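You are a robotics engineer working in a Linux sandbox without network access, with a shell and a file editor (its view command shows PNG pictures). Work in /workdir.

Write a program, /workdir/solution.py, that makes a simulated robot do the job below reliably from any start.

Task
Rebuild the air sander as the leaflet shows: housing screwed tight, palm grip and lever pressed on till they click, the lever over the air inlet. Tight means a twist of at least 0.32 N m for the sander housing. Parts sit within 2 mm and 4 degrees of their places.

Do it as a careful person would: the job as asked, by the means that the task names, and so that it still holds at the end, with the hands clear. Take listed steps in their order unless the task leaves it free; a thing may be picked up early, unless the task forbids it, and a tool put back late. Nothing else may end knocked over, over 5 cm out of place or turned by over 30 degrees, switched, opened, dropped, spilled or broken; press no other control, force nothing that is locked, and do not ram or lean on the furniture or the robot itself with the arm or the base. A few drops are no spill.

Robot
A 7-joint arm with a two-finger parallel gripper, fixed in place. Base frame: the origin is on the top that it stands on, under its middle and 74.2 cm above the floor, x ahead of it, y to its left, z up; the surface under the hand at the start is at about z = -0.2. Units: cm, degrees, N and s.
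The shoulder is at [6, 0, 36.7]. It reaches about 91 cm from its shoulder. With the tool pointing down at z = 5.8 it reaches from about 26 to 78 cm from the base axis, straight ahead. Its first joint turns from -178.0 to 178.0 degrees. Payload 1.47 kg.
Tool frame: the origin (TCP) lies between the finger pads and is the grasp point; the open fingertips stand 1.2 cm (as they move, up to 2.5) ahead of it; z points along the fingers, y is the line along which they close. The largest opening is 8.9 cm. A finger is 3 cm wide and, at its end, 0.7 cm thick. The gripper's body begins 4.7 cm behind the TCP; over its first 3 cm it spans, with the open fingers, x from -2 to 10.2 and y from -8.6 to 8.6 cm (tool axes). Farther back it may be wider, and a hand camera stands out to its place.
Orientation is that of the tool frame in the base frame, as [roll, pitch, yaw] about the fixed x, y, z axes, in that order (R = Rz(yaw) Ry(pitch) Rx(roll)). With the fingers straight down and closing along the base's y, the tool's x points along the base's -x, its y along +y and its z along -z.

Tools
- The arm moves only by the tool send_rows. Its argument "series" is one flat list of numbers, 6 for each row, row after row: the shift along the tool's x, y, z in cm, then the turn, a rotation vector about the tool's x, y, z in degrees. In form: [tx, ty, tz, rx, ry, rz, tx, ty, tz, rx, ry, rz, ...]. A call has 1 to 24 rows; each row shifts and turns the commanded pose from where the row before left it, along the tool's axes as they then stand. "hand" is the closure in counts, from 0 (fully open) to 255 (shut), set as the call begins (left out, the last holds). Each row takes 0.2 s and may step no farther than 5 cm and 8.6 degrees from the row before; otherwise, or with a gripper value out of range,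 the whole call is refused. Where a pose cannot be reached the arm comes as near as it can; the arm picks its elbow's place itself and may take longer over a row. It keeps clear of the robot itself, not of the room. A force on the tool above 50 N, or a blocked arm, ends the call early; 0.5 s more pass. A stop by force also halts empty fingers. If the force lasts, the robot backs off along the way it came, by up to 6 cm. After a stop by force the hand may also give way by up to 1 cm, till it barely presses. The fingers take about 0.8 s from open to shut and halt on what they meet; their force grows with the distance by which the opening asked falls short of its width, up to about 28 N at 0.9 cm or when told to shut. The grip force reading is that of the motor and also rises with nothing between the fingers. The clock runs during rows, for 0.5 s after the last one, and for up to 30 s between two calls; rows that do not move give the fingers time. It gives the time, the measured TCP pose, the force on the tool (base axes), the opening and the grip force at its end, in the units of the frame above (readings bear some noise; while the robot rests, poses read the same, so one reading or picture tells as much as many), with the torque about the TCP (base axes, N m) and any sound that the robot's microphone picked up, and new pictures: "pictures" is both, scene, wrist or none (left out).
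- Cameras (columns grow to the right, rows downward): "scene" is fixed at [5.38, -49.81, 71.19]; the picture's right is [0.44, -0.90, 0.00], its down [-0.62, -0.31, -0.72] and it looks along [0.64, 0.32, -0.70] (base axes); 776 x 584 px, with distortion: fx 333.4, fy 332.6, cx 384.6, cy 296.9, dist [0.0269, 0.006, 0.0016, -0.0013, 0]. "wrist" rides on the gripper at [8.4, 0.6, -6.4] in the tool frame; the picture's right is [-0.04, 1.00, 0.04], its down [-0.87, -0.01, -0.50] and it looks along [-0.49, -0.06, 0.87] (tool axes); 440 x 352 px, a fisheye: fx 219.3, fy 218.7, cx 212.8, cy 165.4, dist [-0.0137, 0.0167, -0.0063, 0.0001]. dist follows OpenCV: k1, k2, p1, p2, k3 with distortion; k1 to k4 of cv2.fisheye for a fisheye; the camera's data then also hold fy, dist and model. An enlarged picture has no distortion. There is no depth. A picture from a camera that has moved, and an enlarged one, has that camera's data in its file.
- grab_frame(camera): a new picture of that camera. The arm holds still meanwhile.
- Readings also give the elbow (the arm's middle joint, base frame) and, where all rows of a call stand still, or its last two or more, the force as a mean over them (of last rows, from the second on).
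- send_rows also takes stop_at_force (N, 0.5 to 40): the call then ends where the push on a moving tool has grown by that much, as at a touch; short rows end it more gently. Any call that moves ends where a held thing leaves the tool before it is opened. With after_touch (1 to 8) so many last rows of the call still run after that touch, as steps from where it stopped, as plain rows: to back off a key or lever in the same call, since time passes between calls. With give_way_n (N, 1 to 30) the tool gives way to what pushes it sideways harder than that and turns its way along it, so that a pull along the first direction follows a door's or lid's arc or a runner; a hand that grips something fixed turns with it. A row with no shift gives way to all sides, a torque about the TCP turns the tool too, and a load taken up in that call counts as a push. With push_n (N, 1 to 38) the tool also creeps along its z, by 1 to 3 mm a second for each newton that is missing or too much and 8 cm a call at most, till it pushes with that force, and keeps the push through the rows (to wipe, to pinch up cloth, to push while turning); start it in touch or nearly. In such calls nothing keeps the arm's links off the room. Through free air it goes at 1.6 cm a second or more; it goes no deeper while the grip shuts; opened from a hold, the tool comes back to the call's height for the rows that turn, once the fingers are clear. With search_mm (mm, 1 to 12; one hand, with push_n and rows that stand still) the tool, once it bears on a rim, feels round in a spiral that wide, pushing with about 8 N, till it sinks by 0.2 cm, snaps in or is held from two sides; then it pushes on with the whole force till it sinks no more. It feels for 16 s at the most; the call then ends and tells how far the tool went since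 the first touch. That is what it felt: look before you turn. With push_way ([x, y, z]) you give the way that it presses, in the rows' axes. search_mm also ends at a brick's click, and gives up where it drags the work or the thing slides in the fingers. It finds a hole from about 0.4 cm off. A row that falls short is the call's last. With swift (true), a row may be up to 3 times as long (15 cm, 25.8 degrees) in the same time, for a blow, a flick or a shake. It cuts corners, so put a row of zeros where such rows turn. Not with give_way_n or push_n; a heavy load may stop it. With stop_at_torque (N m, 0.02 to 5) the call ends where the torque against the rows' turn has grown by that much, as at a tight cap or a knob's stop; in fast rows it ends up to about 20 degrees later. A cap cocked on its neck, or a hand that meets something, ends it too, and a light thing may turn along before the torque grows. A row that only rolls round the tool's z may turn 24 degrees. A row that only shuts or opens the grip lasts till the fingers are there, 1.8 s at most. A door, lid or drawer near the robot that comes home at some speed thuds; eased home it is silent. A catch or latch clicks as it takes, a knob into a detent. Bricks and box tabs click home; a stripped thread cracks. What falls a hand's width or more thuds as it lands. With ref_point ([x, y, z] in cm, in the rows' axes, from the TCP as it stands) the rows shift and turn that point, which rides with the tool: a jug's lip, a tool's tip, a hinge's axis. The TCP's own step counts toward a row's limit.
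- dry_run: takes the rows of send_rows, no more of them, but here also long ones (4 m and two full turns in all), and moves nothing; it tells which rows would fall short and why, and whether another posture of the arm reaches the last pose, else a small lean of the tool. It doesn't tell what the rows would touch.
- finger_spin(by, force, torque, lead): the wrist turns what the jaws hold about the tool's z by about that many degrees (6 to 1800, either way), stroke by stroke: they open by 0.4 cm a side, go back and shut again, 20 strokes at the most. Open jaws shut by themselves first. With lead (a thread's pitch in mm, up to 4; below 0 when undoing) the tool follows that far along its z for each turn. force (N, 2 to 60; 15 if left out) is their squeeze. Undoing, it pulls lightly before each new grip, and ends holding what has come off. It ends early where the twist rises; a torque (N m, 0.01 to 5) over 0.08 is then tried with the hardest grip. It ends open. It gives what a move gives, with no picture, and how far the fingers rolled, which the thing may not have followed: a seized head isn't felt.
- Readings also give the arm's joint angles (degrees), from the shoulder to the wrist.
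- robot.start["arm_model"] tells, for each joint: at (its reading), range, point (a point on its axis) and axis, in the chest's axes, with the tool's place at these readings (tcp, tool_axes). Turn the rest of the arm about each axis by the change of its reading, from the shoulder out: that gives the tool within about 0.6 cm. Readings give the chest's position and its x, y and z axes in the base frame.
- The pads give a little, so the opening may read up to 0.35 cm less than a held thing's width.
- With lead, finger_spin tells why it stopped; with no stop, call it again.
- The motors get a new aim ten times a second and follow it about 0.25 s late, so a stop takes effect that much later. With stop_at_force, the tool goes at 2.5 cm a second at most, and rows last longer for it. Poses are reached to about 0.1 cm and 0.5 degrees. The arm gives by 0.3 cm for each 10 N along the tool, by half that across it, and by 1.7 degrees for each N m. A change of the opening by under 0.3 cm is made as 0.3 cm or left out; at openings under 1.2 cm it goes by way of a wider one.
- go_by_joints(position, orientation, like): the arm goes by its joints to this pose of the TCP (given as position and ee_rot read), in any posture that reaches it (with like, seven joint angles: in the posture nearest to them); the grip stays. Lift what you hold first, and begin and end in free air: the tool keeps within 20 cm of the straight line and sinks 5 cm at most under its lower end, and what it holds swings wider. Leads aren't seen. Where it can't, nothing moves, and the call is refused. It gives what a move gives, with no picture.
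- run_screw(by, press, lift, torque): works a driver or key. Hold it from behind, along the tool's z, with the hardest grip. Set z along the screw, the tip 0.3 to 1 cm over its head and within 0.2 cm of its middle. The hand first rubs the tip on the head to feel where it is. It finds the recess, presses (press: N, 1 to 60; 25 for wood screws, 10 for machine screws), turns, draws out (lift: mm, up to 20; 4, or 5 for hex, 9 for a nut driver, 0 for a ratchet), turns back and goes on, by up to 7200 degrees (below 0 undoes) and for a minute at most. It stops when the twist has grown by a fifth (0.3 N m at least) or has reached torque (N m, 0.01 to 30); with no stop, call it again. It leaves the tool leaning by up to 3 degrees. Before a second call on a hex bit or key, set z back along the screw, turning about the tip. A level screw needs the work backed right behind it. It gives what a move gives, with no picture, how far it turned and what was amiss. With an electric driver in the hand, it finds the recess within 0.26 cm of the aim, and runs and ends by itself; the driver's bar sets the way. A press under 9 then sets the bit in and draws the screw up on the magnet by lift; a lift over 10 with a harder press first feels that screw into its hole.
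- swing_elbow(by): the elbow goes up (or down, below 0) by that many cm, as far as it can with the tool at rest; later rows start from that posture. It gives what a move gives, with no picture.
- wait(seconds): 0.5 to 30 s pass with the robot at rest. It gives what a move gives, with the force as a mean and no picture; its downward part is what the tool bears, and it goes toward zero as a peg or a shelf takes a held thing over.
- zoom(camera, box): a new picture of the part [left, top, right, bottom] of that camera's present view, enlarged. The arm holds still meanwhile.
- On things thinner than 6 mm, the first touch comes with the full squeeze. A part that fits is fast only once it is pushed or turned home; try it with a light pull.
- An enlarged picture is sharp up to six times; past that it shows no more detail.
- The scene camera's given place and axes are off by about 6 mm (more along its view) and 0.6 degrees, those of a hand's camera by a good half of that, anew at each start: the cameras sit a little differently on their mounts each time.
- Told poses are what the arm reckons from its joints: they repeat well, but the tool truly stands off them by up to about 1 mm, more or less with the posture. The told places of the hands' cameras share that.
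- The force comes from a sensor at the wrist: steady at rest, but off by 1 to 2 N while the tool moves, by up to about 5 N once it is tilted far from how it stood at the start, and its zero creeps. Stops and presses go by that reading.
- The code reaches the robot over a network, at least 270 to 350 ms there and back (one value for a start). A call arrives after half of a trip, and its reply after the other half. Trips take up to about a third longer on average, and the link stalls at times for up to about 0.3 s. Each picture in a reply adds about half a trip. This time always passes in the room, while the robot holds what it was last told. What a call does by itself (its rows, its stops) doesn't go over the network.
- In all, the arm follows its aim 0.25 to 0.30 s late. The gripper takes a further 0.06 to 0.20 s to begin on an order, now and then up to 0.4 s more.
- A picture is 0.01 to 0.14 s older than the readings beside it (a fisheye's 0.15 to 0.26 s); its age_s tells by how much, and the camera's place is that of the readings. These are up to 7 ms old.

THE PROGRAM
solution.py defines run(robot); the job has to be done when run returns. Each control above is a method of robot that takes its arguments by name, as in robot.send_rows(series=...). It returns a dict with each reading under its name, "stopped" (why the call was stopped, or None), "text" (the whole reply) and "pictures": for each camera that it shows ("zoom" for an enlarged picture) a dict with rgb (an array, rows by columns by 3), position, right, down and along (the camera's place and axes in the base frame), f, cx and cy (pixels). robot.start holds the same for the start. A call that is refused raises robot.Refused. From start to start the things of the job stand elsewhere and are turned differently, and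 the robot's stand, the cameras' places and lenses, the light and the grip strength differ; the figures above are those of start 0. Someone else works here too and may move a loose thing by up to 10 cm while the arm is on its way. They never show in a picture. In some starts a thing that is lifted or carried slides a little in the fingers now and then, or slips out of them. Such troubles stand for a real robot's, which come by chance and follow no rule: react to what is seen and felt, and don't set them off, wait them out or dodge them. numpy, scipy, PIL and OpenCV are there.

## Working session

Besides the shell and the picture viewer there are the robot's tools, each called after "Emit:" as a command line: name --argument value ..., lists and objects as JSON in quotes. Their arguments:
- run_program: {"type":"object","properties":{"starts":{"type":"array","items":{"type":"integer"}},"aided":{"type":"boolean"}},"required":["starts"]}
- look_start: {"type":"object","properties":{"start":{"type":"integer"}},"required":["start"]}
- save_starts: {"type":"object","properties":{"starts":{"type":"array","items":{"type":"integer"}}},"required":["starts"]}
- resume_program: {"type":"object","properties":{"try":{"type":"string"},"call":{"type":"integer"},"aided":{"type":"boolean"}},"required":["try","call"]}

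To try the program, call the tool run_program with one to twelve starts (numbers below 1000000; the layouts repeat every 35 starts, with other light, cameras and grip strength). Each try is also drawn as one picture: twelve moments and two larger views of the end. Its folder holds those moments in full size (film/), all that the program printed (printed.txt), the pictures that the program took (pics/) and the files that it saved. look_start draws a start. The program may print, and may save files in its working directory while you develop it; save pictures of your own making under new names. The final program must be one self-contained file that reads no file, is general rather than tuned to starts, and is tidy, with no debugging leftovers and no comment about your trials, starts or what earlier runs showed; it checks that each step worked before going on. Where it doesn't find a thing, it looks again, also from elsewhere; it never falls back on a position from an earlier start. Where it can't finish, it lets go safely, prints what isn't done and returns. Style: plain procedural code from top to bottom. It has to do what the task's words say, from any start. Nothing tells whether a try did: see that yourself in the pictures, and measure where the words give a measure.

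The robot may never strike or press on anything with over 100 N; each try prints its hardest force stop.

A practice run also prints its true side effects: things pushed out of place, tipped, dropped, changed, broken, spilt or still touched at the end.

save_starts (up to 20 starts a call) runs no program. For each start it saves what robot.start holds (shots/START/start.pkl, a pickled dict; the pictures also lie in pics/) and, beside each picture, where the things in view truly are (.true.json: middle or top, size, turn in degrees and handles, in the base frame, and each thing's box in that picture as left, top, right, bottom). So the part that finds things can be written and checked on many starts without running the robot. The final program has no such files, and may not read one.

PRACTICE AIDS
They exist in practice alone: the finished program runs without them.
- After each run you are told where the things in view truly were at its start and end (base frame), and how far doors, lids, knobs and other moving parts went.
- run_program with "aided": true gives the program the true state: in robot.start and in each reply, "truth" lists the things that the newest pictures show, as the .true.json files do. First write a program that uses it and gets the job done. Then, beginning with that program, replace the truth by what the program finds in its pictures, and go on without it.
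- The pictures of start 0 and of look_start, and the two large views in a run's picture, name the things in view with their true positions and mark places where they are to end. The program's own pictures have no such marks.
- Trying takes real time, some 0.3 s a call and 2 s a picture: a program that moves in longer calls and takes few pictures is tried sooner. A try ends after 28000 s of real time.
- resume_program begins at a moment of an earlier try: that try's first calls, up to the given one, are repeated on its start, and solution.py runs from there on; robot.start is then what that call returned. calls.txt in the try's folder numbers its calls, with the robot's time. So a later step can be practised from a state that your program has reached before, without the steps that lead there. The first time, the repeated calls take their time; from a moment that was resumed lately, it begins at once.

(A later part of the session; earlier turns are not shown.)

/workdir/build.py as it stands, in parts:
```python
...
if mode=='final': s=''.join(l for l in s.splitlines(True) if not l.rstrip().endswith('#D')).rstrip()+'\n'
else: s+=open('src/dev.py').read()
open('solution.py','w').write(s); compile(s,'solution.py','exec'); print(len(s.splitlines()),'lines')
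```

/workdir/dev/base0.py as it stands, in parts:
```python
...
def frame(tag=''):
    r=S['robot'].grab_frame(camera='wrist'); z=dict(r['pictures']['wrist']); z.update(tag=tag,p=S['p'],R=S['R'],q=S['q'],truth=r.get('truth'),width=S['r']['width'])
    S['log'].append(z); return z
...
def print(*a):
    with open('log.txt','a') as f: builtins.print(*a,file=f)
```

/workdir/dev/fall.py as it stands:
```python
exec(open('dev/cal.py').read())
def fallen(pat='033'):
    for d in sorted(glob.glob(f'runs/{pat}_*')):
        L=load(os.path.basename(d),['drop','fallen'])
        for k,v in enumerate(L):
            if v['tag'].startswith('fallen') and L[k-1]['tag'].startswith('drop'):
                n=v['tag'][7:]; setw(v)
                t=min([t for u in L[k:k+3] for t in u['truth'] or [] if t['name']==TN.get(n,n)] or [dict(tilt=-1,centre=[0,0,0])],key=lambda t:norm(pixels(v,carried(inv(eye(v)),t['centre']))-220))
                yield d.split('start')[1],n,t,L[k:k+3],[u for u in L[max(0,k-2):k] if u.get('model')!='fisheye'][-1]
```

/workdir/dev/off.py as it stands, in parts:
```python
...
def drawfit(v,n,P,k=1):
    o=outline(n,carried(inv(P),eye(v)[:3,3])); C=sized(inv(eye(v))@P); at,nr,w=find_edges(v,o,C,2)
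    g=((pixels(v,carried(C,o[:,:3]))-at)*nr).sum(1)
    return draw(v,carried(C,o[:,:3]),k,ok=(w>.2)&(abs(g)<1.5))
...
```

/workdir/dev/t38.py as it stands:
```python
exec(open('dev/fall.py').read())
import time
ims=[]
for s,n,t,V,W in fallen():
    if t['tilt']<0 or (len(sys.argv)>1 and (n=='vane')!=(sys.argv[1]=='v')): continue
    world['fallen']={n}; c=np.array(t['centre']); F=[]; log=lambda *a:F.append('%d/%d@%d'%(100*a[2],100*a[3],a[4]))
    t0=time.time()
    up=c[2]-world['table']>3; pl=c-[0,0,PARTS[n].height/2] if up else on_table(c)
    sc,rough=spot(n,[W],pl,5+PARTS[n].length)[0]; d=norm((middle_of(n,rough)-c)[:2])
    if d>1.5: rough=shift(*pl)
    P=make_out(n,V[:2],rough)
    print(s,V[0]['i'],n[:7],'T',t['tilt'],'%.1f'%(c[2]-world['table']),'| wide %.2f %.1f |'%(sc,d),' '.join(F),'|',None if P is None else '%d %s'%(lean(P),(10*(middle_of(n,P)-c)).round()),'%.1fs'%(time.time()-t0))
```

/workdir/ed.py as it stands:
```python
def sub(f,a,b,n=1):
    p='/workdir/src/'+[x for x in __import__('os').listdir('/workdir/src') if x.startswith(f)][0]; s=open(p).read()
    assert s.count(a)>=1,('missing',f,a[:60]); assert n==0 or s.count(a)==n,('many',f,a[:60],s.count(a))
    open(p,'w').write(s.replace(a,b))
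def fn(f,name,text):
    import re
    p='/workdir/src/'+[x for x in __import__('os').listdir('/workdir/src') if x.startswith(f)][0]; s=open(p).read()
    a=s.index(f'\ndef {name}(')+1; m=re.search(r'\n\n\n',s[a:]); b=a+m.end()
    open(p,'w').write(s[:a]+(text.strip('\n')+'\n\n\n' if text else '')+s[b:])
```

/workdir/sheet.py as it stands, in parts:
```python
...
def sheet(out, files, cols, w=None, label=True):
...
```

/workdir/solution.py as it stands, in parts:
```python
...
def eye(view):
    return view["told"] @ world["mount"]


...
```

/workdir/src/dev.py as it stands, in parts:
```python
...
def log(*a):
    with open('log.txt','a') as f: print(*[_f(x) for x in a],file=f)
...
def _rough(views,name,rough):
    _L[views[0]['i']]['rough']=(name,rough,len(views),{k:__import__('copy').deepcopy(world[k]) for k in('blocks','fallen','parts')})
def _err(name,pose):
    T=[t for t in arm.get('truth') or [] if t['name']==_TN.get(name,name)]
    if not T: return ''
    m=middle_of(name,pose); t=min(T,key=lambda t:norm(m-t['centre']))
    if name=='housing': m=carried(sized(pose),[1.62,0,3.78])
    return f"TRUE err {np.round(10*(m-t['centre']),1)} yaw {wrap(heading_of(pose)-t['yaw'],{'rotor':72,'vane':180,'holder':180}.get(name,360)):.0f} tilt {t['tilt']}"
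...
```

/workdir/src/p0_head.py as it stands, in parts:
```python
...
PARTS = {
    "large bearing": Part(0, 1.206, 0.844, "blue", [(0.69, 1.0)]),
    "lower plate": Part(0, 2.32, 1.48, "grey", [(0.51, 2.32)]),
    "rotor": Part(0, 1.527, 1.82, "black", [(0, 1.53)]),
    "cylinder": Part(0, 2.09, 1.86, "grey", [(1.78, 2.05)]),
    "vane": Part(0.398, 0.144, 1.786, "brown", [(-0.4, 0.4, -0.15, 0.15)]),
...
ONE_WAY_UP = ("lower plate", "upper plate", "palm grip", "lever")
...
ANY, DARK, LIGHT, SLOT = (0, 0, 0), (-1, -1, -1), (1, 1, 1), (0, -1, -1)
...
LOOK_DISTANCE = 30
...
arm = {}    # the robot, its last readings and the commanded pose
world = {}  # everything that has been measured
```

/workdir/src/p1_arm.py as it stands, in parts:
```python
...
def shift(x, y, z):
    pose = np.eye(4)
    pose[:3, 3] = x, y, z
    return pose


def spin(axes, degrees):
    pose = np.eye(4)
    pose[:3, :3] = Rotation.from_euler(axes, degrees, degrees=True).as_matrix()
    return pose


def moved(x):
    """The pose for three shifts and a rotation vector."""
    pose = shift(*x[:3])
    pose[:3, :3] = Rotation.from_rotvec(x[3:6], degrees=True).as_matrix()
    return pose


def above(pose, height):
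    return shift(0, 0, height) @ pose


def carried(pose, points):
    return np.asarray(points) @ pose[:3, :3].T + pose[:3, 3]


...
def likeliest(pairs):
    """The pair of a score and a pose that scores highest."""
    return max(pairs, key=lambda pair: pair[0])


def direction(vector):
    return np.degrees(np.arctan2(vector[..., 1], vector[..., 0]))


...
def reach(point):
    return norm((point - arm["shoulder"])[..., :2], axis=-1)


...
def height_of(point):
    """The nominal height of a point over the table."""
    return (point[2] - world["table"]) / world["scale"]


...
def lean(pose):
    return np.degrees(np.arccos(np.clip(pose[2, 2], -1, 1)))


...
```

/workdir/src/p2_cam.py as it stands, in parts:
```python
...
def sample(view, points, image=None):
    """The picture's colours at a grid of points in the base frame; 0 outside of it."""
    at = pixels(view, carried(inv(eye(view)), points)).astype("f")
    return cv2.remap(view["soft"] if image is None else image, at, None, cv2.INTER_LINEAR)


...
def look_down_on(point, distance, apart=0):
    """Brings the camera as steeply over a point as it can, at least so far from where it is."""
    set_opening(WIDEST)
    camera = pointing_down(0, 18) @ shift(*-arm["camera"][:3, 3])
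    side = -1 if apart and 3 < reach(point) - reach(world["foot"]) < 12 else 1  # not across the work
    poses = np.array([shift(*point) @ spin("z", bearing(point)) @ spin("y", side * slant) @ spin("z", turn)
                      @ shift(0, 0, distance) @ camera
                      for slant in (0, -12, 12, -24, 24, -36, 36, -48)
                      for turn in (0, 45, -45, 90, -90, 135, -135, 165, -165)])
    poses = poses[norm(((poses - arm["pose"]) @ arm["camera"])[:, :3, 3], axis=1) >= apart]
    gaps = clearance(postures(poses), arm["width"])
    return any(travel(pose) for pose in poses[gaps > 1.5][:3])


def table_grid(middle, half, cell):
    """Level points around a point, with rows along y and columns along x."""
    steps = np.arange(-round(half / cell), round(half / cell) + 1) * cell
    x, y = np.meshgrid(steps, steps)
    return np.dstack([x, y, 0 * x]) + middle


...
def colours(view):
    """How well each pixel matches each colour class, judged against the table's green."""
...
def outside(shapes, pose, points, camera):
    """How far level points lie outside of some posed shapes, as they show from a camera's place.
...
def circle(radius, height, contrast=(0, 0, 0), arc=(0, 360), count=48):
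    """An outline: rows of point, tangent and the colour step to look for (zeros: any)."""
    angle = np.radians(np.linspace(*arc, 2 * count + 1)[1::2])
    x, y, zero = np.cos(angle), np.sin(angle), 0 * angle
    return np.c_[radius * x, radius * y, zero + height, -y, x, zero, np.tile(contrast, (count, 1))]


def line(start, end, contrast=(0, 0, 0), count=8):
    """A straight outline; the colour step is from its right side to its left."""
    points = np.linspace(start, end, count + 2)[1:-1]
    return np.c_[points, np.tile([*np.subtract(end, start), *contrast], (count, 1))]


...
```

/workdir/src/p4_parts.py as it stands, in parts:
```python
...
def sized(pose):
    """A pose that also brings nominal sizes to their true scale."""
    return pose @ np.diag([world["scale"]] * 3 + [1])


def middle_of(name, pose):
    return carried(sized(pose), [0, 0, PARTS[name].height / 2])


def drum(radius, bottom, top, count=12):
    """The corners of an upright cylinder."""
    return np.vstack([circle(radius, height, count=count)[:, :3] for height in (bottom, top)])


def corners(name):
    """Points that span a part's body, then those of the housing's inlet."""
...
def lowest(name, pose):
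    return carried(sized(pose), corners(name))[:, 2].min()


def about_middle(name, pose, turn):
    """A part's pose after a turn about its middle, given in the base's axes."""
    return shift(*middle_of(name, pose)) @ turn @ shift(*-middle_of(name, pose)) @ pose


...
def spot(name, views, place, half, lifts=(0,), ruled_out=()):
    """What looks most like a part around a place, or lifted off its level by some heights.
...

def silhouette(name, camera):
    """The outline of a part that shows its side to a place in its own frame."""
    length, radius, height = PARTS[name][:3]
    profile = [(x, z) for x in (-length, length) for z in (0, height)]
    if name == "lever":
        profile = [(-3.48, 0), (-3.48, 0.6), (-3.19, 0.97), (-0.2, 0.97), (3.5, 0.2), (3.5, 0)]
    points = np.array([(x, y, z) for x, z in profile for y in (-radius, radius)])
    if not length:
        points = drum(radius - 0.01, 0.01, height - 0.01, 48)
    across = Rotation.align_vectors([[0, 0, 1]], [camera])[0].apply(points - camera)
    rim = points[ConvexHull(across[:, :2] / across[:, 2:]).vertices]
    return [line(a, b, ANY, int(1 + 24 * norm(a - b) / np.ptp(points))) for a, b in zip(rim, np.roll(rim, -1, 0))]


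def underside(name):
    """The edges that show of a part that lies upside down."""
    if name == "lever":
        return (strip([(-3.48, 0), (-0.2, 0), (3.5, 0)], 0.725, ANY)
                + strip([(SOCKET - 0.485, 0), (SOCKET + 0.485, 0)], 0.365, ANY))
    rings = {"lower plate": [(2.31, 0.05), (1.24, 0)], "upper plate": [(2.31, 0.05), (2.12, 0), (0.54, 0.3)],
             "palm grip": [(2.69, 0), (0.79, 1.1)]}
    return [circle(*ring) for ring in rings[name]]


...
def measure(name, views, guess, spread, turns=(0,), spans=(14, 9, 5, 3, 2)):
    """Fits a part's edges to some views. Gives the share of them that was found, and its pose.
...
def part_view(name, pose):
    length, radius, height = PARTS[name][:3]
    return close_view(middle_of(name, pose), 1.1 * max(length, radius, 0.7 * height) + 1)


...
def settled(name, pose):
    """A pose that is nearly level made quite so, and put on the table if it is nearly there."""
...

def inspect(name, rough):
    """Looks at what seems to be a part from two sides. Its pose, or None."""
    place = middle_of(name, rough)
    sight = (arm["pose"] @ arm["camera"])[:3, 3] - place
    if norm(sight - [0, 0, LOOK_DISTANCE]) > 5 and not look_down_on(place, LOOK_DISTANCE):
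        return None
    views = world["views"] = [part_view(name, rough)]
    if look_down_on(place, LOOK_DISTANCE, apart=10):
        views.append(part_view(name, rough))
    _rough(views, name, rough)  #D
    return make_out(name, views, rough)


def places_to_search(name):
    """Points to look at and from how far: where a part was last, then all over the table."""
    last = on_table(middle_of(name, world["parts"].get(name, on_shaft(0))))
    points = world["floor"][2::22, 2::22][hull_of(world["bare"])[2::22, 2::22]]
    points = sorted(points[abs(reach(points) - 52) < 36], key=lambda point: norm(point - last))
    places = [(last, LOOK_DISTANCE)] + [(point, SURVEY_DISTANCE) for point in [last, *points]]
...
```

```bash
cd /workdir && cat > dev/t39.py <<'E'
exec(open('dev/fall.py').read()); VERB[0]=0
want=sys.argv[1]; M=[]; ims=[]
rs=np.arange(.4,2.9,.01); zs=np.arange(-.5,1.7,.04)
for s,n,t,V,W in fallen(sys.argv[2] if len(sys.argv)>2 else '033'):
    if n!=want or t['tilt']<178: continue
    c=np.array(t['centre']); h=PARTS[n].height*world['scale']
    P=shift(*c[:2],world['table']+h)@spin('x',180)
    f,P=measure(n,V[:1],P,(.3,.3,.001,.01,.01,1))
    A=np.zeros((len(zs),len(rs))); ring=circle(1,0,count=90)[:,:3]
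    for v in V:
        for i,z in enumerate(zs):
            im=sample(v,carried(sized(P),rs[:,None,None]*ring+[0,0,z]))
            A[i]+=np.minimum(norm(np.gradient(im,axis=0),axis=2)/v['grain'],8).mean(1)
    M.append(A); ims+=[drawfit(v,n,P) for v in V[:2]]
    pk=(A==ndimage.maximum_filter(A,(15,7)))*A
    print(s,f,[(round(rs[j],2).item(),round(zs[i],2).item(),round(A[i,j]/3,1).item()) for i,j in zip(*np.unravel_index(np.argsort(-pk.ravel())[:9],A.shape))])
sheet('v/a.png',ims,4,400)
E
python3 dev/t39.py 'palm grip'; python3 dev/t39.py 'upper plate'
```

```text
15 0.9583333011142434 [(2.7, 0.06, 6.9), (2.77, 0.74, 6.4), (0.77, 0.74, 6.3), (0.79, 1.22, 5.9), (0.65, 1.02, 4.2), (2.32, -0.38, 3.4), (2.35, 0.02, 3.3), (0.66, 0.54, 3.2), (2.48, 1.5, 3.1)]
13 0.7708332856846883 [(2.33, 0.1, 7.9), (0.54, 0.46, 7.8), (2.39, 0.94, 7.4), (0.6, 0.34, 7.4), (2.19, 0.1, 7.2), (2.15, 0.18, 7.2), (2.16, 0.7, 6.8), (0.54, 0.9, 6.6), (0.62, 1.02, 6.0)]
6 0.6319443673614206 [(0.54, 0.42, 7.3), (2.35, 0.34, 7.1), (2.39, 0.74, 7.1), (2.18, 0.34, 6.1), (2.13, 0.1, 6.1), (0.51, -0.5, 5.9), (2.25, 1.46, 5.7), (2.62, 0.46, 3.3), (2.65, 0.78, 3.2)]
```

View /workdir/v/a.png

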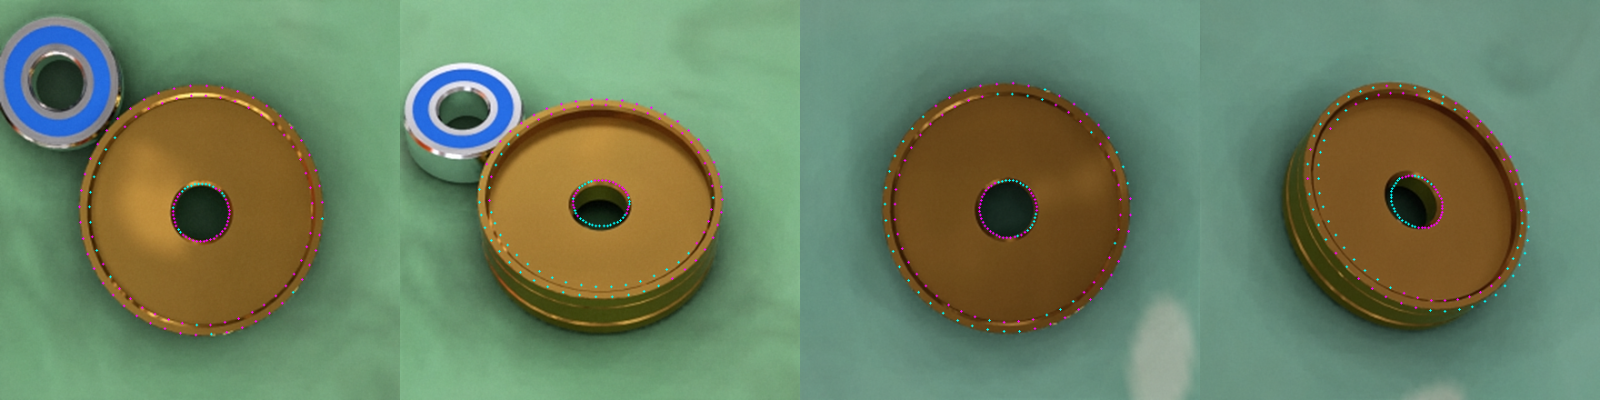

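```bash
cd /workdir && python3 - <<'E'
from ed import *
sub('p4','''    rings = {"lower plate": [(2.31, 0.05), (1.24, 0)], "upper plate": [(2.31, 0.05), (2.12, 0), (0.54, 0.3)],
             "palm grip": [(2.69, 0), (0.79, 1.1)]}''','''    rings = {"lower plate": [(2.316, 0.06), (1.24, 0)], "palm grip": [(2.7, 0.06), (0.78, 0.74)],
             "upper plate": [(2.31, 0.1), (2.14, 0.12), (0.54, 0.44)]}''')
fn('p4','silhouette','''
def silhouette(name, camera):
    """The outline of a part that shows its side to a place in its own frame."""
    radius, height = PARTS[name][1:3]
    points = drum(radius - 0.01, 0.01, height - 0.01, 48)
    if name == "lever":
        profile = [(-3.48, 0), (-3.48, 0.6), (-3.19, 0.97), (-0.2, 0.97), (3.5, 0.2), (3.5, 0)]
        points = np.array([(x, y, z) for x, z in profile for y in (-radius, radius)])
    across = Rotation.align_vectors([[0, 0, 1]], [camera])[0].apply(points - camera)
    rim = points[ConvexHull(across[:, :2] / across[:, 2:]).vertices]
    return [line(a, b, ANY, int(1 + 24 * norm(a - b) / np.ptp(points)))
            for a, b in zip(rim, np.roll(rim, -1, 0))]
''')
fn('p4','make_out','''
def measure_vane(views, guess):
    """Fits a loose vane to its colour in some views. Gives how well it matches, and its pose."""
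    middle, grid = middle_of("vane", guess), table_grid(0, 2, 0.04)
    seen = np.array([sample(view, grid + middle, colours(view)["brown"]) for view in views])

    def away(x):
        pose = shift(*-middle) @ about_middle("vane", guess, moved(x))
        level = spin("z", direction(pose[:3, 0 if lean(pose) < 45 else 2]))
        solid = carried(inv(level) @ sized(pose), corners("vane"))
        return np.array([outside([solid], level, grid, eye(view)[:3, 3] - middle) for view in views])

    x = least_squares(lambda x: np.r_[np.ravel(np.clip(0.5 - 10 * away(x), 0, 1) - seen), x[3:5] / 2],
                      np.zeros(6), x_scale=[0.1, 0.1, 0.1, 5, 5, 5], max_nfev=20).x
    inside, near = away(x) < 0, away(x) < 0.4
    return seen[inside].sum() / np.maximum(seen, inside)[near].sum(), about_middle("vane", guess, moved(x))


def make_out(name, views, rough):
    """The pose of a part that close views show near a rough pose, and how much speaks for it."""
    place = np.r_[middle_of(name, rough)[:2], lowest(name, rough)]
    lifts, flips, spread, spans = [0], [np.eye(4)], (0.3, 0.3, 0.08, 1, 1, 30), (14, 9, 5, 3, 2)
    if name in world["fallen"]:
        lifts = np.arange(0, 2.6, 0.5) if height_of(place) < 3 else np.arange(-2, 5, 0.5)
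        spread, spans = (0.3, 0.3, 0.4, 15, 15, 30), (24, 18, *spans)
        if name in ONE_WAY_UP:
            flips.append(above(spin("x", 180), PARTS[name].height * world["scale"]))
    turns = {"rotor": range(0, 72, 12), "cylinder": range(0, 360, 45), "lever": (0, 180)}.get(name, (0,))
    fits = []
    for score, guess in spot(name, views, place, 3 + max(PARTS[name][:3]), lifts):
        if name == "housing" and lean(guess) > 45:
            found, pose = 0.25 + 0.7 * score, guess
        elif name == "vane":
            found, pose = measure_vane(views, guess)
        else:
            found, pose = likeliest(measure(name, views, guess @ flip, spread, turns, spans) for flip in flips)
        fits.append((found + 0.3 * score, pose))
        log("fit", name, score, found, lean(pose), height_of([0, 0, lowest(name, pose)]), _err(name, pose))  #D
    return likeliest(fits)
''')
fn('p4','inspect','''
def inspect(name, rough):
    """Looks at what seems to be a part from above and from one side, or two. Its pose, or None."""
    place = middle_of(name, rough)
    sight = (arm["pose"] @ arm["camera"])[:3, 3] - place
    if norm(sight - [0, 0, LOOK_DISTANCE]) > 5 and not look_down_on(place, LOOK_DISTANCE):
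        return None
    steep, fits = part_view(name, rough), []
    for apart in (10, 20)[:1 + (name in world["fallen"])]:
        slanted = [part_view(name, rough)] if look_down_on(place, LOOK_DISTANCE, apart) else []
        world["views"] = [steep, *slanted]
        _rough(world["views"], name, rough)  #D
        fits.append(make_out(name, world["views"], rough))
        if fits[-1][0] > 1:
            break
    merit, pose = likeliest(fits)
    return settled(name, pose) if merit > 0.72 else None
''')
sub('p2','''    side = -1 if apart and 3 < reach(point) - reach(world["foot"]) < 12 else 1  # not across the work
''','')
sub('p2','side * slant','slant')
s=open('src/dev.py').read().replace("_L[views[0]['i']]['rough']=(name,rough,len(views),","_L[views[-1]['i']]['rough']=(name,rough,[v['i'] for v in views],"); open('src/dev.py','w').write(s)
s=open('dev/t38.py').read().replace("P=make_out(n,V[:2],rough)","m,P=make_out(n,V[:2],rough); P=settled(n,P) if m>.72 else None").replace("c[2]-world['table']>3;","c[2]-world['table']>3; skip=len(sys.argv)>2 and t['tilt']<3\n    if skip: continue\n   ")
open('dev/t38.py','w').write(s)
E
python3 dev/t38.py v; python3 dev/t38.py o x
```

```text
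10 29 vane T 0 1.0 | wide 0.66 0.1 | 76/86@2 54/63@90 24/25@91 | 0 [-1.  0.  0.] 3.7s
10 37 vane T 90 0.2 | wide 0.90 0.0 | 91/94@93 68/63@5 67/82@84 | 90 [-1. -0.  0.] 4.1s
10 45 vane T 90 1.3 | wide 0.96 0.0 | 94/94@90 77/83@89 50/53@17 | 90 [-0. -1.  0.] 3.9s
12 30 vane T 90 0.1 | wide 0.84 0.0 | 90/93@88 72/61@79 60/61@10 | 89 [ 0. -0.  0.] 4.1s
12 38 vane T 0 5.1 | wide 0.80 0.1 | 81/87@1 56/63@90 26/28@90 | 0 [ 1.  0. -3.] 6.7s
12 46 vane T 90 0.1 | wide 0.86 0.1 | 91/94@91 75/60@101 63/57@7 | 90 [ 0. -1.  0.] 4.5s
13 29 vane T 90 1.1 | wide 0.93 4.2 | 86/88@87 69/66@5 62/50@78 | 89 [-0. -1. -0.] 3.5s
13 37 vane T 90 0.1 | wide 0.77 0.1 | 90/93@89 81/77@90 46/41@7 | 89 [-1. -0.  0.] 3.8s
13 45 vane T 90 0.1 | wide 0.00 7.6 | 89/92@92 73/79@94 63/68@17 | 90 [-0. -0.  0.] 4.4s
13 53 vane T 90 0.9 | wide 0.84 0.3 | 68/72@91 67/60@0 30/31@95 | 90 [-1. -0. -1.] 3.7s
13 61 vane T 90 0.7 | wide 0.77 0.2 | 65/74@95 59/66@92 51/46@9 | 90 [-1. -0. -1.] 4.0s
15 29 vane T 90 0.7 | wide 0.96 0.0 | 87/86@90 71/71@90 50/46@12 | 90 [ 0. -0. -0.] 4.1s
15 37 vane T 90 0.1 | wide 0.84 0.0 | 90/95@90 78/68@83 45/51@15 | 90 [ 0. -1.  0.] 4.1s
15 45 vane T 90 1.4 | wide 0.67 2.1 | 59/60@5 48/46@93 46/56@97 | 0 [ 2. 20. -0.] 4.1s
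22 57 vane T 90 0.1 | wide 0.91 0.0 | 94/95@89 76/70@84 67/79@6 | 89 [0. 0. 0.] 4.0s
22 65 vane T 90 0.1 | wide 0.84 4.5 | 73/82@93 66/74@94 45/47@11 | 90 [ 1. -0.  0.] 3.9s
22 73 vane T 90 0.1 | wide 0.88 0.2 | 92/94@90 77/69@83 44/41@10 | 90 [ 0. -1.  0.] 3.9s
22 81 vane T 90 0.9 | wide 0.92 0.2 | 57/56@91 56/47@0 29/30@95 | 90 [0. 0. 5.] 3.8s
22 89 vane T 0 8.2 | wide 0.96 0.1 | 88/86@2 61/62@89 30/32@89 | 0 [ 1. -1. -1.] 6.5s
3 29 vane T 90 0.1 | wide 0.70 0.6 | 92/93@85 72/70@3 67/77@82 | 89 [0. 0. 0.] 4.1s
3 37 vane T 90 0.7 | wide 0.94 0.2 | 93/95@89 76/83@90 49/52@14 | 89 [-0.  1. -0.] 4.2s
3 45 vane T 90 0.1 | wide 0.87 0.0 | 86/91@90 76/71@79 60/79@3 | 90 [ 0. -0.  0.] 3.7s
3 53 vane T 90 1.2 | wide 0.94 0.0 | 95/92@92 70/78@84 53/52@12 | 90 [-0. -0.  0.] 3.9s
3 61 vane T 90 1.0 | wide 0.88 0.1 | 86/88@92 79/79@9 39/39@91 | 90 [-0. -0. -0.] 3.9s
6 49 vane T 90 0.7 | wide 0.94 0.2 | 90/92@89 77/70@84 51/61@17 | 89 [ 0. -1.  1.] 3.9s
6 57 vane T 90 0.1 | wide 0.84 0.2 | 90/95@89 77/68@83 45/49@13 | 89 [-0. -1.  1.] 4.1s
6 65 vane T 90 0.1 | wide 0.96 4.3 | 88/91@94 72/66@1 67/51@79 | 90 [-1. -0.  1.] 3.8s
6 73 vane T 90 0.1 | wide 0.87 1.9 | 89/95@90 76/69@81 37/38@14 | 90 [ -7. -17.   1.] 4.1s
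6 81 vane T 90 0.1 | wide 0.90 0.2 | 90/93@89 76/71@81 71/71@2 | 89 [0. 0. 1.] 3.9s
10 77 rotor T 180 1.0 | wide 0.83 0.1 | 46/92@0 36/19@92 | 0 [-1. -0.  0.] 1.3s
10 93 upper p T 162 1.4 | wide 0.52 0.1 | 70/65@17 51/29@92 | 17 [-1. -0.  1.] 0.7s
13 93 upper p T 180 0.6 | wide 0.90 0.2 | 73/61@179 57/40@89 | 179 [-1. -0. -0.] 0.7s
13 101 small b T 180 0.4 | wide 0.00 5.3 | 86/99@0 82/99@0 36/40@129 | 0 [-1. -1. -0.] 0.9s
13 109 palm gr T 24 1.6 | wide 0.70 0.1 | 68/30@154 44/29@87 | None 0.7s
15 61 large b T 180 0.4 | wide 0.86 0.1 | 89/99@0 61/99@0 27/28@81 | 0 [-0. -1.  0.] 0.9s
15 85 cylinde T 90 2.1 | wide 0.61 1.0 | 78/77@90 22/1@3 | 90 [ 1. -0.  0.] 0.9s
15 109 palm gr T 180 0.6 | wide 0.91 0.2 | 79/93@179 52/18@93 | 179 [ 1. -1.  0.] 0.7s
22 97 upper p T 172 0.9 | wide 0.91 0.1 | 81/59@7 53/30@89 | 7 [ 1. -0.  1.] 0.7s
22 121 lever T 180 0.4 | wide 0.83 0.0 | 81/82@177 62/50@90 | 179 [ 0. -1.  1.] 1.5s
3 69 large b T 180 1.0 | wide 0.52 0.1 | 62/99@0 29/99@0 28/26@102 | 0 [ 0.  0. -1.] 1.0s
6 89 upper p T 180 0.6 | wide 0.95 0.1 | 77/57@4 52/32@92 | 0 [-0. -0.  1.] 0.7s
6 97 small b T 90 1.7 | wide 0.74 0.2 | 56/30@91 46/9@56 17/3@30 | None 0.9s
```

```bash
cd /workdir && ls && wc -l src/*.py && cat src/p0_head.py src/p1_arm.py
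```

```text
build.py
dev
ed.py
last.sh
lg.sh
pics
runs
sheet.py
shots
solution.py
src
start0
v
   49 src/dev.py
   76 src/p0_head.py
  275 src/p1_arm.py
  242 src/p2_cam.py
  172 src/p3_room.py
  311 src/p4_parts.py
  195 src/p5_handle.py
  330 src/p6_job.py
   28 src/x_collect.py
   64 src/x_drop.py
 1742 total
"""Rebuilds the air sander on its fixture.

Lengths are in cm and angles in degrees. A pose is a 4 x 4 matrix in the base
frame. A part's own frame has its origin in the middle of its underside, with z
up. Part sizes are nominal; their common scale is measured on the fixture.
"""
from collections import namedtuple

import cv2
import numpy as np
from numpy.linalg import inv, norm
from scipy import ndimage
from scipy.optimize import least_squares
from scipy.spatial import ConvexHull
from scipy.spatial.transform import Rotation

# A bar has half its length along x, and half its width as its radius; a round part has no length.
# The face is what shows in the part's colour from above, as rings and boxes.
Part = namedtuple("Part", "length radius height colour face")
PARTS = {
    "large bearing": Part(0, 1.206, 0.844, "blue", [(0.69, 1.0)]),
    "lower plate": Part(0, 2.32, 1.48, "grey", [(0.51, 2.32)]),
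    "rotor": Part(0, 1.527, 1.82, "black", [(0, 1.53)]),
    "cylinder": Part(0, 2.09, 1.86, "grey", [(1.78, 2.05)]),
    "vane": Part(0.398, 0.144, 1.786, "brown", [(-0.4, 0.4, -0.15, 0.15)]),
    "holder": Part(7.42, 2.04, 1.015, "warm", [(-7.42, 7.42, -2.04, 2.04)]),
    "upper plate": Part(0, 2.32, 1.2, "warm", [(0.51, 2.32)]),
    "small bearing": Part(0, 1.02, 0.844, "red", [(0.68, 0.82)]),
    "housing": Part(0, 2.698, 7.56, "orange", None),
    "palm grip": Part(0, 2.69, 1.2, "black", [(0.79, 2.69)]),
    "lever": Part(3.5, 0.74, 0.97, "grey", [(-3.4, 3.4, -0.7, 0.7)]),
}

# Heights of a part's underside over the table: where it meets the work, below which it has
# entered, and at home. Then how far up the part the fingertips hold it, and their opening to press.
Seat = namedtuple("Seat", "meets entered home hold astride")
SEATS = {
    "large bearing": Seat(8.69, 8.58, 4.06, 0.15, 1.3),
    "lower plate": Seat(7.6, 7.4, 4.06, 0.3, 3.7),
    "rotor": Seat(8.69, 8.2, 5.28, 0.7, 1.3),
    "cylinder": Seat(7.12, 5.42, 5.28, 0.7, 3.2),
    "vane": Seat(7.12, 6.7, 5.28, 1.06, 1.3),
    "upper plate": Seat(8.69, 7.7, 6.88, 0.3, 2.4),
    "small bearing": Seat(8.69, 8.58, 7.64, 0.15, 1.3),
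    "housing": Seat(8.69, 4.3, 3.35, 3.6, 0),
    "palm grip": Seat(10.9, 9.9, 9.12, 0.3, 2.4),
    "lever": Seat(10.9, 10.7, 10.38, 0.2, 0),
}

ONE_WAY_UP = ("lower plate", "upper plate", "palm grip", "lever")
SHAFT_TOP = 8.69
SOCKET = -1.5  # along the lever, whose thin end is at +x
VANE_PITCH = 2.79
TIGHT, AMPLY_TIGHT = 0.32, 0.44  # N m

# Where a part that catches is tried next, along and across the fingers' width.
FEELING = [(0, 0), (0.09, 0), (-0.09, 0), (0, 0.08), (0, -0.08)]

# Colour steps across an edge, from outside to inside.
ANY, DARK, LIGHT, SLOT = (0, 0, 0), (-1, -1, -1), (1, 1, 1), (0, -1, -1)
BLUE, RED, WARM, GREY = (-0.7, 0, 0.7), (0.8, -0.5, -0.3), (1, -0.7, -0.3), (1, -1.6, 1)

EDGE_DOUBT = 2.0  # pixels

WORK = ("work", "shaft")  # the blocks that the hand may close in on
WIDEST = 8.88
HOVER = 4.5
SURVEY_DISTANCE = 46
LOOK_DISTANCE = 30
ROOM_HEIGHT = 30  # nothing on the table is taken to be taller
ROOM_CELL = 1.0

arm = {}    # the robot, its last readings and the commanded pose
world = {}  # everything that has been measured


# ---------------------------------------------------------------- geometry

def shift(x, y, z):
    pose = np.eye(4)
    pose[:3, 3] = x, y, z
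    return pose


def spin(axes, degrees):
    pose = np.eye(4)
    pose[:3, :3] = Rotation.from_euler(axes, degrees, degrees=True).as_matrix()
    return pose


def moved(x):
    """The pose for three shifts and a rotation vector."""
    pose = shift(*x[:3])
    pose[:3, :3] = Rotation.from_rotvec(x[3:6], degrees=True).as_matrix()
    return pose


def above(pose, height):
    return shift(0, 0, height) @ pose


def carried(pose, points):
    return np.asarray(points) @ pose[:3, :3].T + pose[:3, 3]


def wrap(degrees, period=360):
    return (degrees + period / 2) % period - period / 2


def likeliest(pairs):
    """The pair of a score and a pose that scores highest."""
    return max(pairs, key=lambda pair: pair[0])


def direction(vector):
    return np.degrees(np.arctan2(vector[..., 1], vector[..., 0]))


def bearing(point):
    """The direction in which a point lies from the arm's first joint."""
    return direction(point - arm["shoulder"])


def reach(point):
    return norm((point - arm["shoulder"])[..., :2], axis=-1)


def on_table(points):
    return points * np.array([1, 1, 0]) + [0, 0, world["table"]]


def height_of(point):
    """The nominal height of a point over the table."""
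    return (point[2] - world["table"]) / world["scale"]


def heading_of(pose):
    return direction(pose[..., :3, 0])


def lean(pose):
    return np.degrees(np.arccos(np.clip(pose[2, 2], -1, 1)))


def pointing_down(heading, tilt=0, roll=0):
    """Fingers down with the camera's side toward heading; a tilt swings the fingertips that way."""
    return spin("z", heading) @ spin("x", 180 + roll) @ spin("y", tilt)


# ---------------------------------------------------------------- the arm's shape and reach

def fingertip(opening):
    """How far the fingertips stand ahead of the TCP."""
    return np.sqrt(5.5 ** 2 - (opening / 2 - 0.9) ** 2) - 3


def forward(joints):
    """Tool poses, joint axes and points on those axes, for rows of joint angles."""
    model = arm["model"]
    pose = np.tile(shift(*arm["chest"]), (len(joints), 1, 1))
    axes, points = [], []
    for axis, point, angles in zip(model["axis"], model["point"], (joints - model["at"]).T):
        axes.append(pose[:, :3, :3] @ axis)
        points.append(pose[:, :3, :3] @ point + pose[:, :3, 3])
        turn = Rotation.from_rotvec(np.outer(angles, axis) / norm(axis), degrees=True).as_matrix()
        pose[:, :3, :3] = pose[:, :3, :3] @ turn
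        pose[:, :3, 3] = points[-1] - pose[:, :3, :3] @ point
    tool = shift(*model["tcp"])
    tool[:3, :3] = np.transpose(model["tool_axes"])
    return pose @ tool, np.stack(axes, 1), np.stack(points, 1)


def postures(poses, like=None):
    """Joint angles for tool poses, NaN where out of reach. The elbow stays up, or as in like."""
    poses = np.array(poses)
    low, high = np.transpose(arm["model"]["range"]) + [[3], [-3]]
    high[0], low[1], low[3], high[3], low[5] = 112, -40, 38, 174, -82
    joints = np.tile([0., 20, 0, 115, 0, 40, 0] if like is None else like, (len(poses), 1))
    if like is None:
        joints[:, 0] = bearing(poses[:, :3, 3] - 25 * poses[:, :3, 2])
        joints[:, 6] = wrap(joints[:, 0] - direction(poses[:, :3, 1]) - 90)
    for _ in range(30):
        now, axes, points = forward(joints)
        turn = Rotation.from_matrix(poses[:, :3, :3] @ now[:, :3, :3].swapaxes(1, 2))
        error = np.c_[(poses - now)[:, :3, 3] / 30, turn.as_rotvec()]
        rates = np.dstack([np.cross(axes, now[:, None, :3, 3] - points) / 30, axes])
        rates[:, 2] = 0
        pull = np.linalg.solve(rates.swapaxes(1, 2) @ rates + 1e-3 * np.eye(6), error[..., None])
        step = np.degrees(rates @ pull)[..., 0]
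        joints += step / np.maximum(1, abs(step).max(1, keepdims=True) / 20)
        joints[:, :6] = np.clip(joints, low, high)[:, :6]
    joints[:, 6] = wrap(joints[:, 6])
    joints[(norm(error, axis=1) > 2e-3) | (abs(joints[:, 6]) > high[6])] = np.nan
    return joints


def hand_balls(opening):
    """Balls (x, y, z, radius) in the tool frame that cover the hand."""
    tip, half = fingertip(opening), opening / 2
    x, y, z = arm["camera"][:3, 3]
    balls = [(0, 0, -10, 4.3), (0, 0, -14.5, 4.8), (0, 0, -19, 5.2), (0, 0, -24, 6),
             (-3.8, 0, -9.3, 2.5), (-3.8, 0, -11.5, 2.5), (5, 0, -10, 3)]
    for side in (-1, 1):
        balls += [(along, side * (half + 0.35), tip - back, 0.35)
                  for along in (-1.15, 0, 1.15) for back in (0.35, 1.6, 3.2)]
        balls += [(0, side * (half + out), tip - back, size)
                  for out, back, size in ((0.8, 1.8, 0.8), (1.3, 3.8, 1.4), (2.0, 6.0, 1.9))]
        balls += [(0, side * (half + 2.4), -6, 2.4), (0, side * 1.8, -7, 2.6),
                  (x, y + side, z - 0.7, 2.7)]
    return np.array(balls)


def clearance(joints, opening, skip=(), load=()):
    """For rows of joint angles, the least gap between the arm with its load and anything else."""
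    gap = np.full(len(joints), -99.0)
    valid = ~np.isnan(joints[:, 0])
    if not valid.any():
        return gap
    poses, _, points = forward(joints[valid])
    balls = np.vstack([hand_balls(opening), *load])
    forearm = np.stack([points[:, 5] + share * (points[:, 3] - points[:, 5])
                        for share in (0, 0.25, 0.5)], 1)
    at = np.hstack([balls[:, :3] @ poses[:, :3, :3].swapaxes(1, 2) + poses[:, None, :3, 3], forearm])
    size = np.r_[balls[:, 3], 6, 6.5, 6.5]
    free = (distance_to_things(at, skip) - size).min(1)
    floor = (at[..., 2] - size).min(1) - world["table"]
    gap[valid] = np.where(floor < 0, floor - 5, free)
    return gap


def distance_to_blocks(at, skip=()):
    """From points to the nearest block: x, y, heading, half length, half width, rounding and top."""
    x, y, heading, length, width, rounding, top = np.transpose(
        [block for name, group in world["blocks"].items() if name not in skip for block in group])
    local = (at[..., :1] - x + 1j * (at[..., 1:2] - y)) * np.exp(-1j * np.radians(heading))
    beside = np.hypot((abs(local.real) - length).clip(0), (abs(local.imag) - width).clip(0))
    return np.hypot((beside - rounding).clip(0), (at[..., 2:] - top).clip(0)).min(-1)


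def distance_to_things(at, skip=()):
    """From points to the bulky things and to the blocks that stand for all the others."""
    bulky = at[..., 2] - ROOM_HEIGHT
    if "room" in world:
        cells = np.moveaxis((at - world["floor"][0, 0]) / ROOM_CELL, -1, 0)
        bulky = ndimage.map_coordinates(world["room"], cells, order=1, mode="nearest")
    return np.minimum(bulky, distance_to_blocks(at, skip))


def room_at(poses, opening, skip=()):
    """The clearance at each of some tool poses, for an arm that comes down to it from above."""
    gaps = clearance(postures([*poses, *above(np.array(poses), HOVER)]), opening, skip)
    return gaps.reshape(2, -1).min(0)


# ---------------------------------------------------------------- moving

def note(reply):
    """Keeps the readings of a reply."""
    arm["pose"] = shift(*reply["position"]) @ spin("xyz", reply["ee_rot"])
    arm["joints"] = np.array(reply["joint angles"], float)
    arm["width"] = reply["width"]
    arm["force"] = np.array(reply["ft_force"], float)
    arm["twist"] = reply["torque"][2]
    arm["steady"] = False
    if "heard" in reply["text"]:
        arm["heard"] += reply["text"].split("heard", 1)[1]
    if "the measured one" in reply["text"] or "out of reach" in reply["text"]:
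        arm["aim"] = arm["pose"]
    return reply


def send(rows, **options):
    return note(arm["robot"].send_rows(series=np.ravel(rows).astype(float).tolist(), **options))


def slide(way, step=2.0, **options):
    """Shifts the commanded pose along a straight way. False if something stopped it."""
    start, way = arm["aim"], np.array(way, float)
    count = int(np.clip(np.ceil(norm(way) / step), 1, 24))
    arm["aim"] = shift(*way) @ start
    reply = send([np.r_[way @ start[:3, :3] / count, 0, 0, 0]] * count, **options)
    if reply["stopped"] and arm["aim"] is not arm["pose"]:
        share = (arm["pose"] - start)[:3, 3] @ way / max(way @ way, 1e-6)
        arm["aim"] = shift(*(np.clip(share, 0, 1) * way)) @ start
    return not reply["stopped"]


def rise(height, step=2.0, **options):
    return slide([0, 0, height], step, **options)


def counts(opening):
    return int(np.clip(round(255 * (1 - opening / WIDEST)), 0, 255))


def set_opening(opening):
    if abs(opening - arm["width"]) > 0.1:
        send(np.zeros((2, 6)), hand=counts(opening))


def swing(goal, joints, splits=2):
    """A move by the joints, in halves if the robot finds no way in one go. True if it arrived."""
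    angles = Rotation.from_matrix(goal[:3, :3]).as_euler("xyz", degrees=True)
    try:
        reply = arm["robot"].go_by_joints(position=goal[:3, 3].tolist(), orientation=angles.tolist(),
                                          like=joints.tolist())
    except arm["robot"].Refused:
        halfway = (arm["joints"] + joints) / 2
        return (splits > 0 and swing(forward(halfway[None])[0][0], halfway, splits - 1)
                and swing(goal, joints, splits - 1))
    arm["aim"] = goal
    return not note(reply)["stopped"]


def drawn_back(pose, height):
    """A pose raised to at least that height and drawn toward the middle of the arm's range."""
    place = pose[:3, 3]
    up = max(0, world["table"] + height - place[2])
    outward = np.clip(np.clip(reach(place), 32, 62) - reach(place), -0.6 * up, 0.6 * up)
    return shift(*carried(spin("z", bearing(place)), [outward, 0, up])) @ pose


def travel(goal, skip=()):
    """Goes through free air to a pose, by the lowest way that is clear. True if it arrived."""
    start, last = arm["joints"], postures([goal])[0]
    ends = clearance(np.array([start, last]), arm["width"], skip, arm["load"])
    wanted = min(2.0, ends.min() - 0.2)
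    routes = []
    for height in (0, 9, 14, 19, 26, 36, 48, 56):
        out, back = drawn_back(arm["pose"], height), drawn_back(goal, height)
        stops = np.array([start, postures([out], start)[0], postures([back])[0], last])
        stops = stops[~np.isnan(stops[:, 0]) | [False, False, False, True]]
        path = np.vstack([np.linspace(a, b, 30) for a, b in zip(stops, stops[1:])])
        sink = min(arm["pose"][2, 3], goal[2, 3]) - forward(np.nan_to_num(path))[0][:, 2, 3].min()
        gap = clearance(path, arm["width"], skip, arm["load"]).min()
        routes.append((min(gap, wanted) - 0.01 * (sink > 1), -height, stops))
        if routes[-1][0] >= wanted:
            break
    gap, _, stops = max(routes, key=lambda route: route[:2])
    log("travel", goal[:3, 3], "ends", ends, "gap", gap, "via", -_)  #D
    if gap < min(-0.1, ends[0] - 0.3):
        return False
    for a, b in zip(stops, stops[1:]):
        pieces = int(np.ceil((abs(b - a) / [40, 50, 40, 70, 60, 60, 140]).max()))
        for joints in np.linspace(a, b, pieces + 1)[1:]:
            if min(abs(joints - arm["joints"]).max(), abs(joints - last).max()) > 1:
                if not swing(forward(joints[None])[0][0], joints):
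                    return False
    return swing(goal, last)
```

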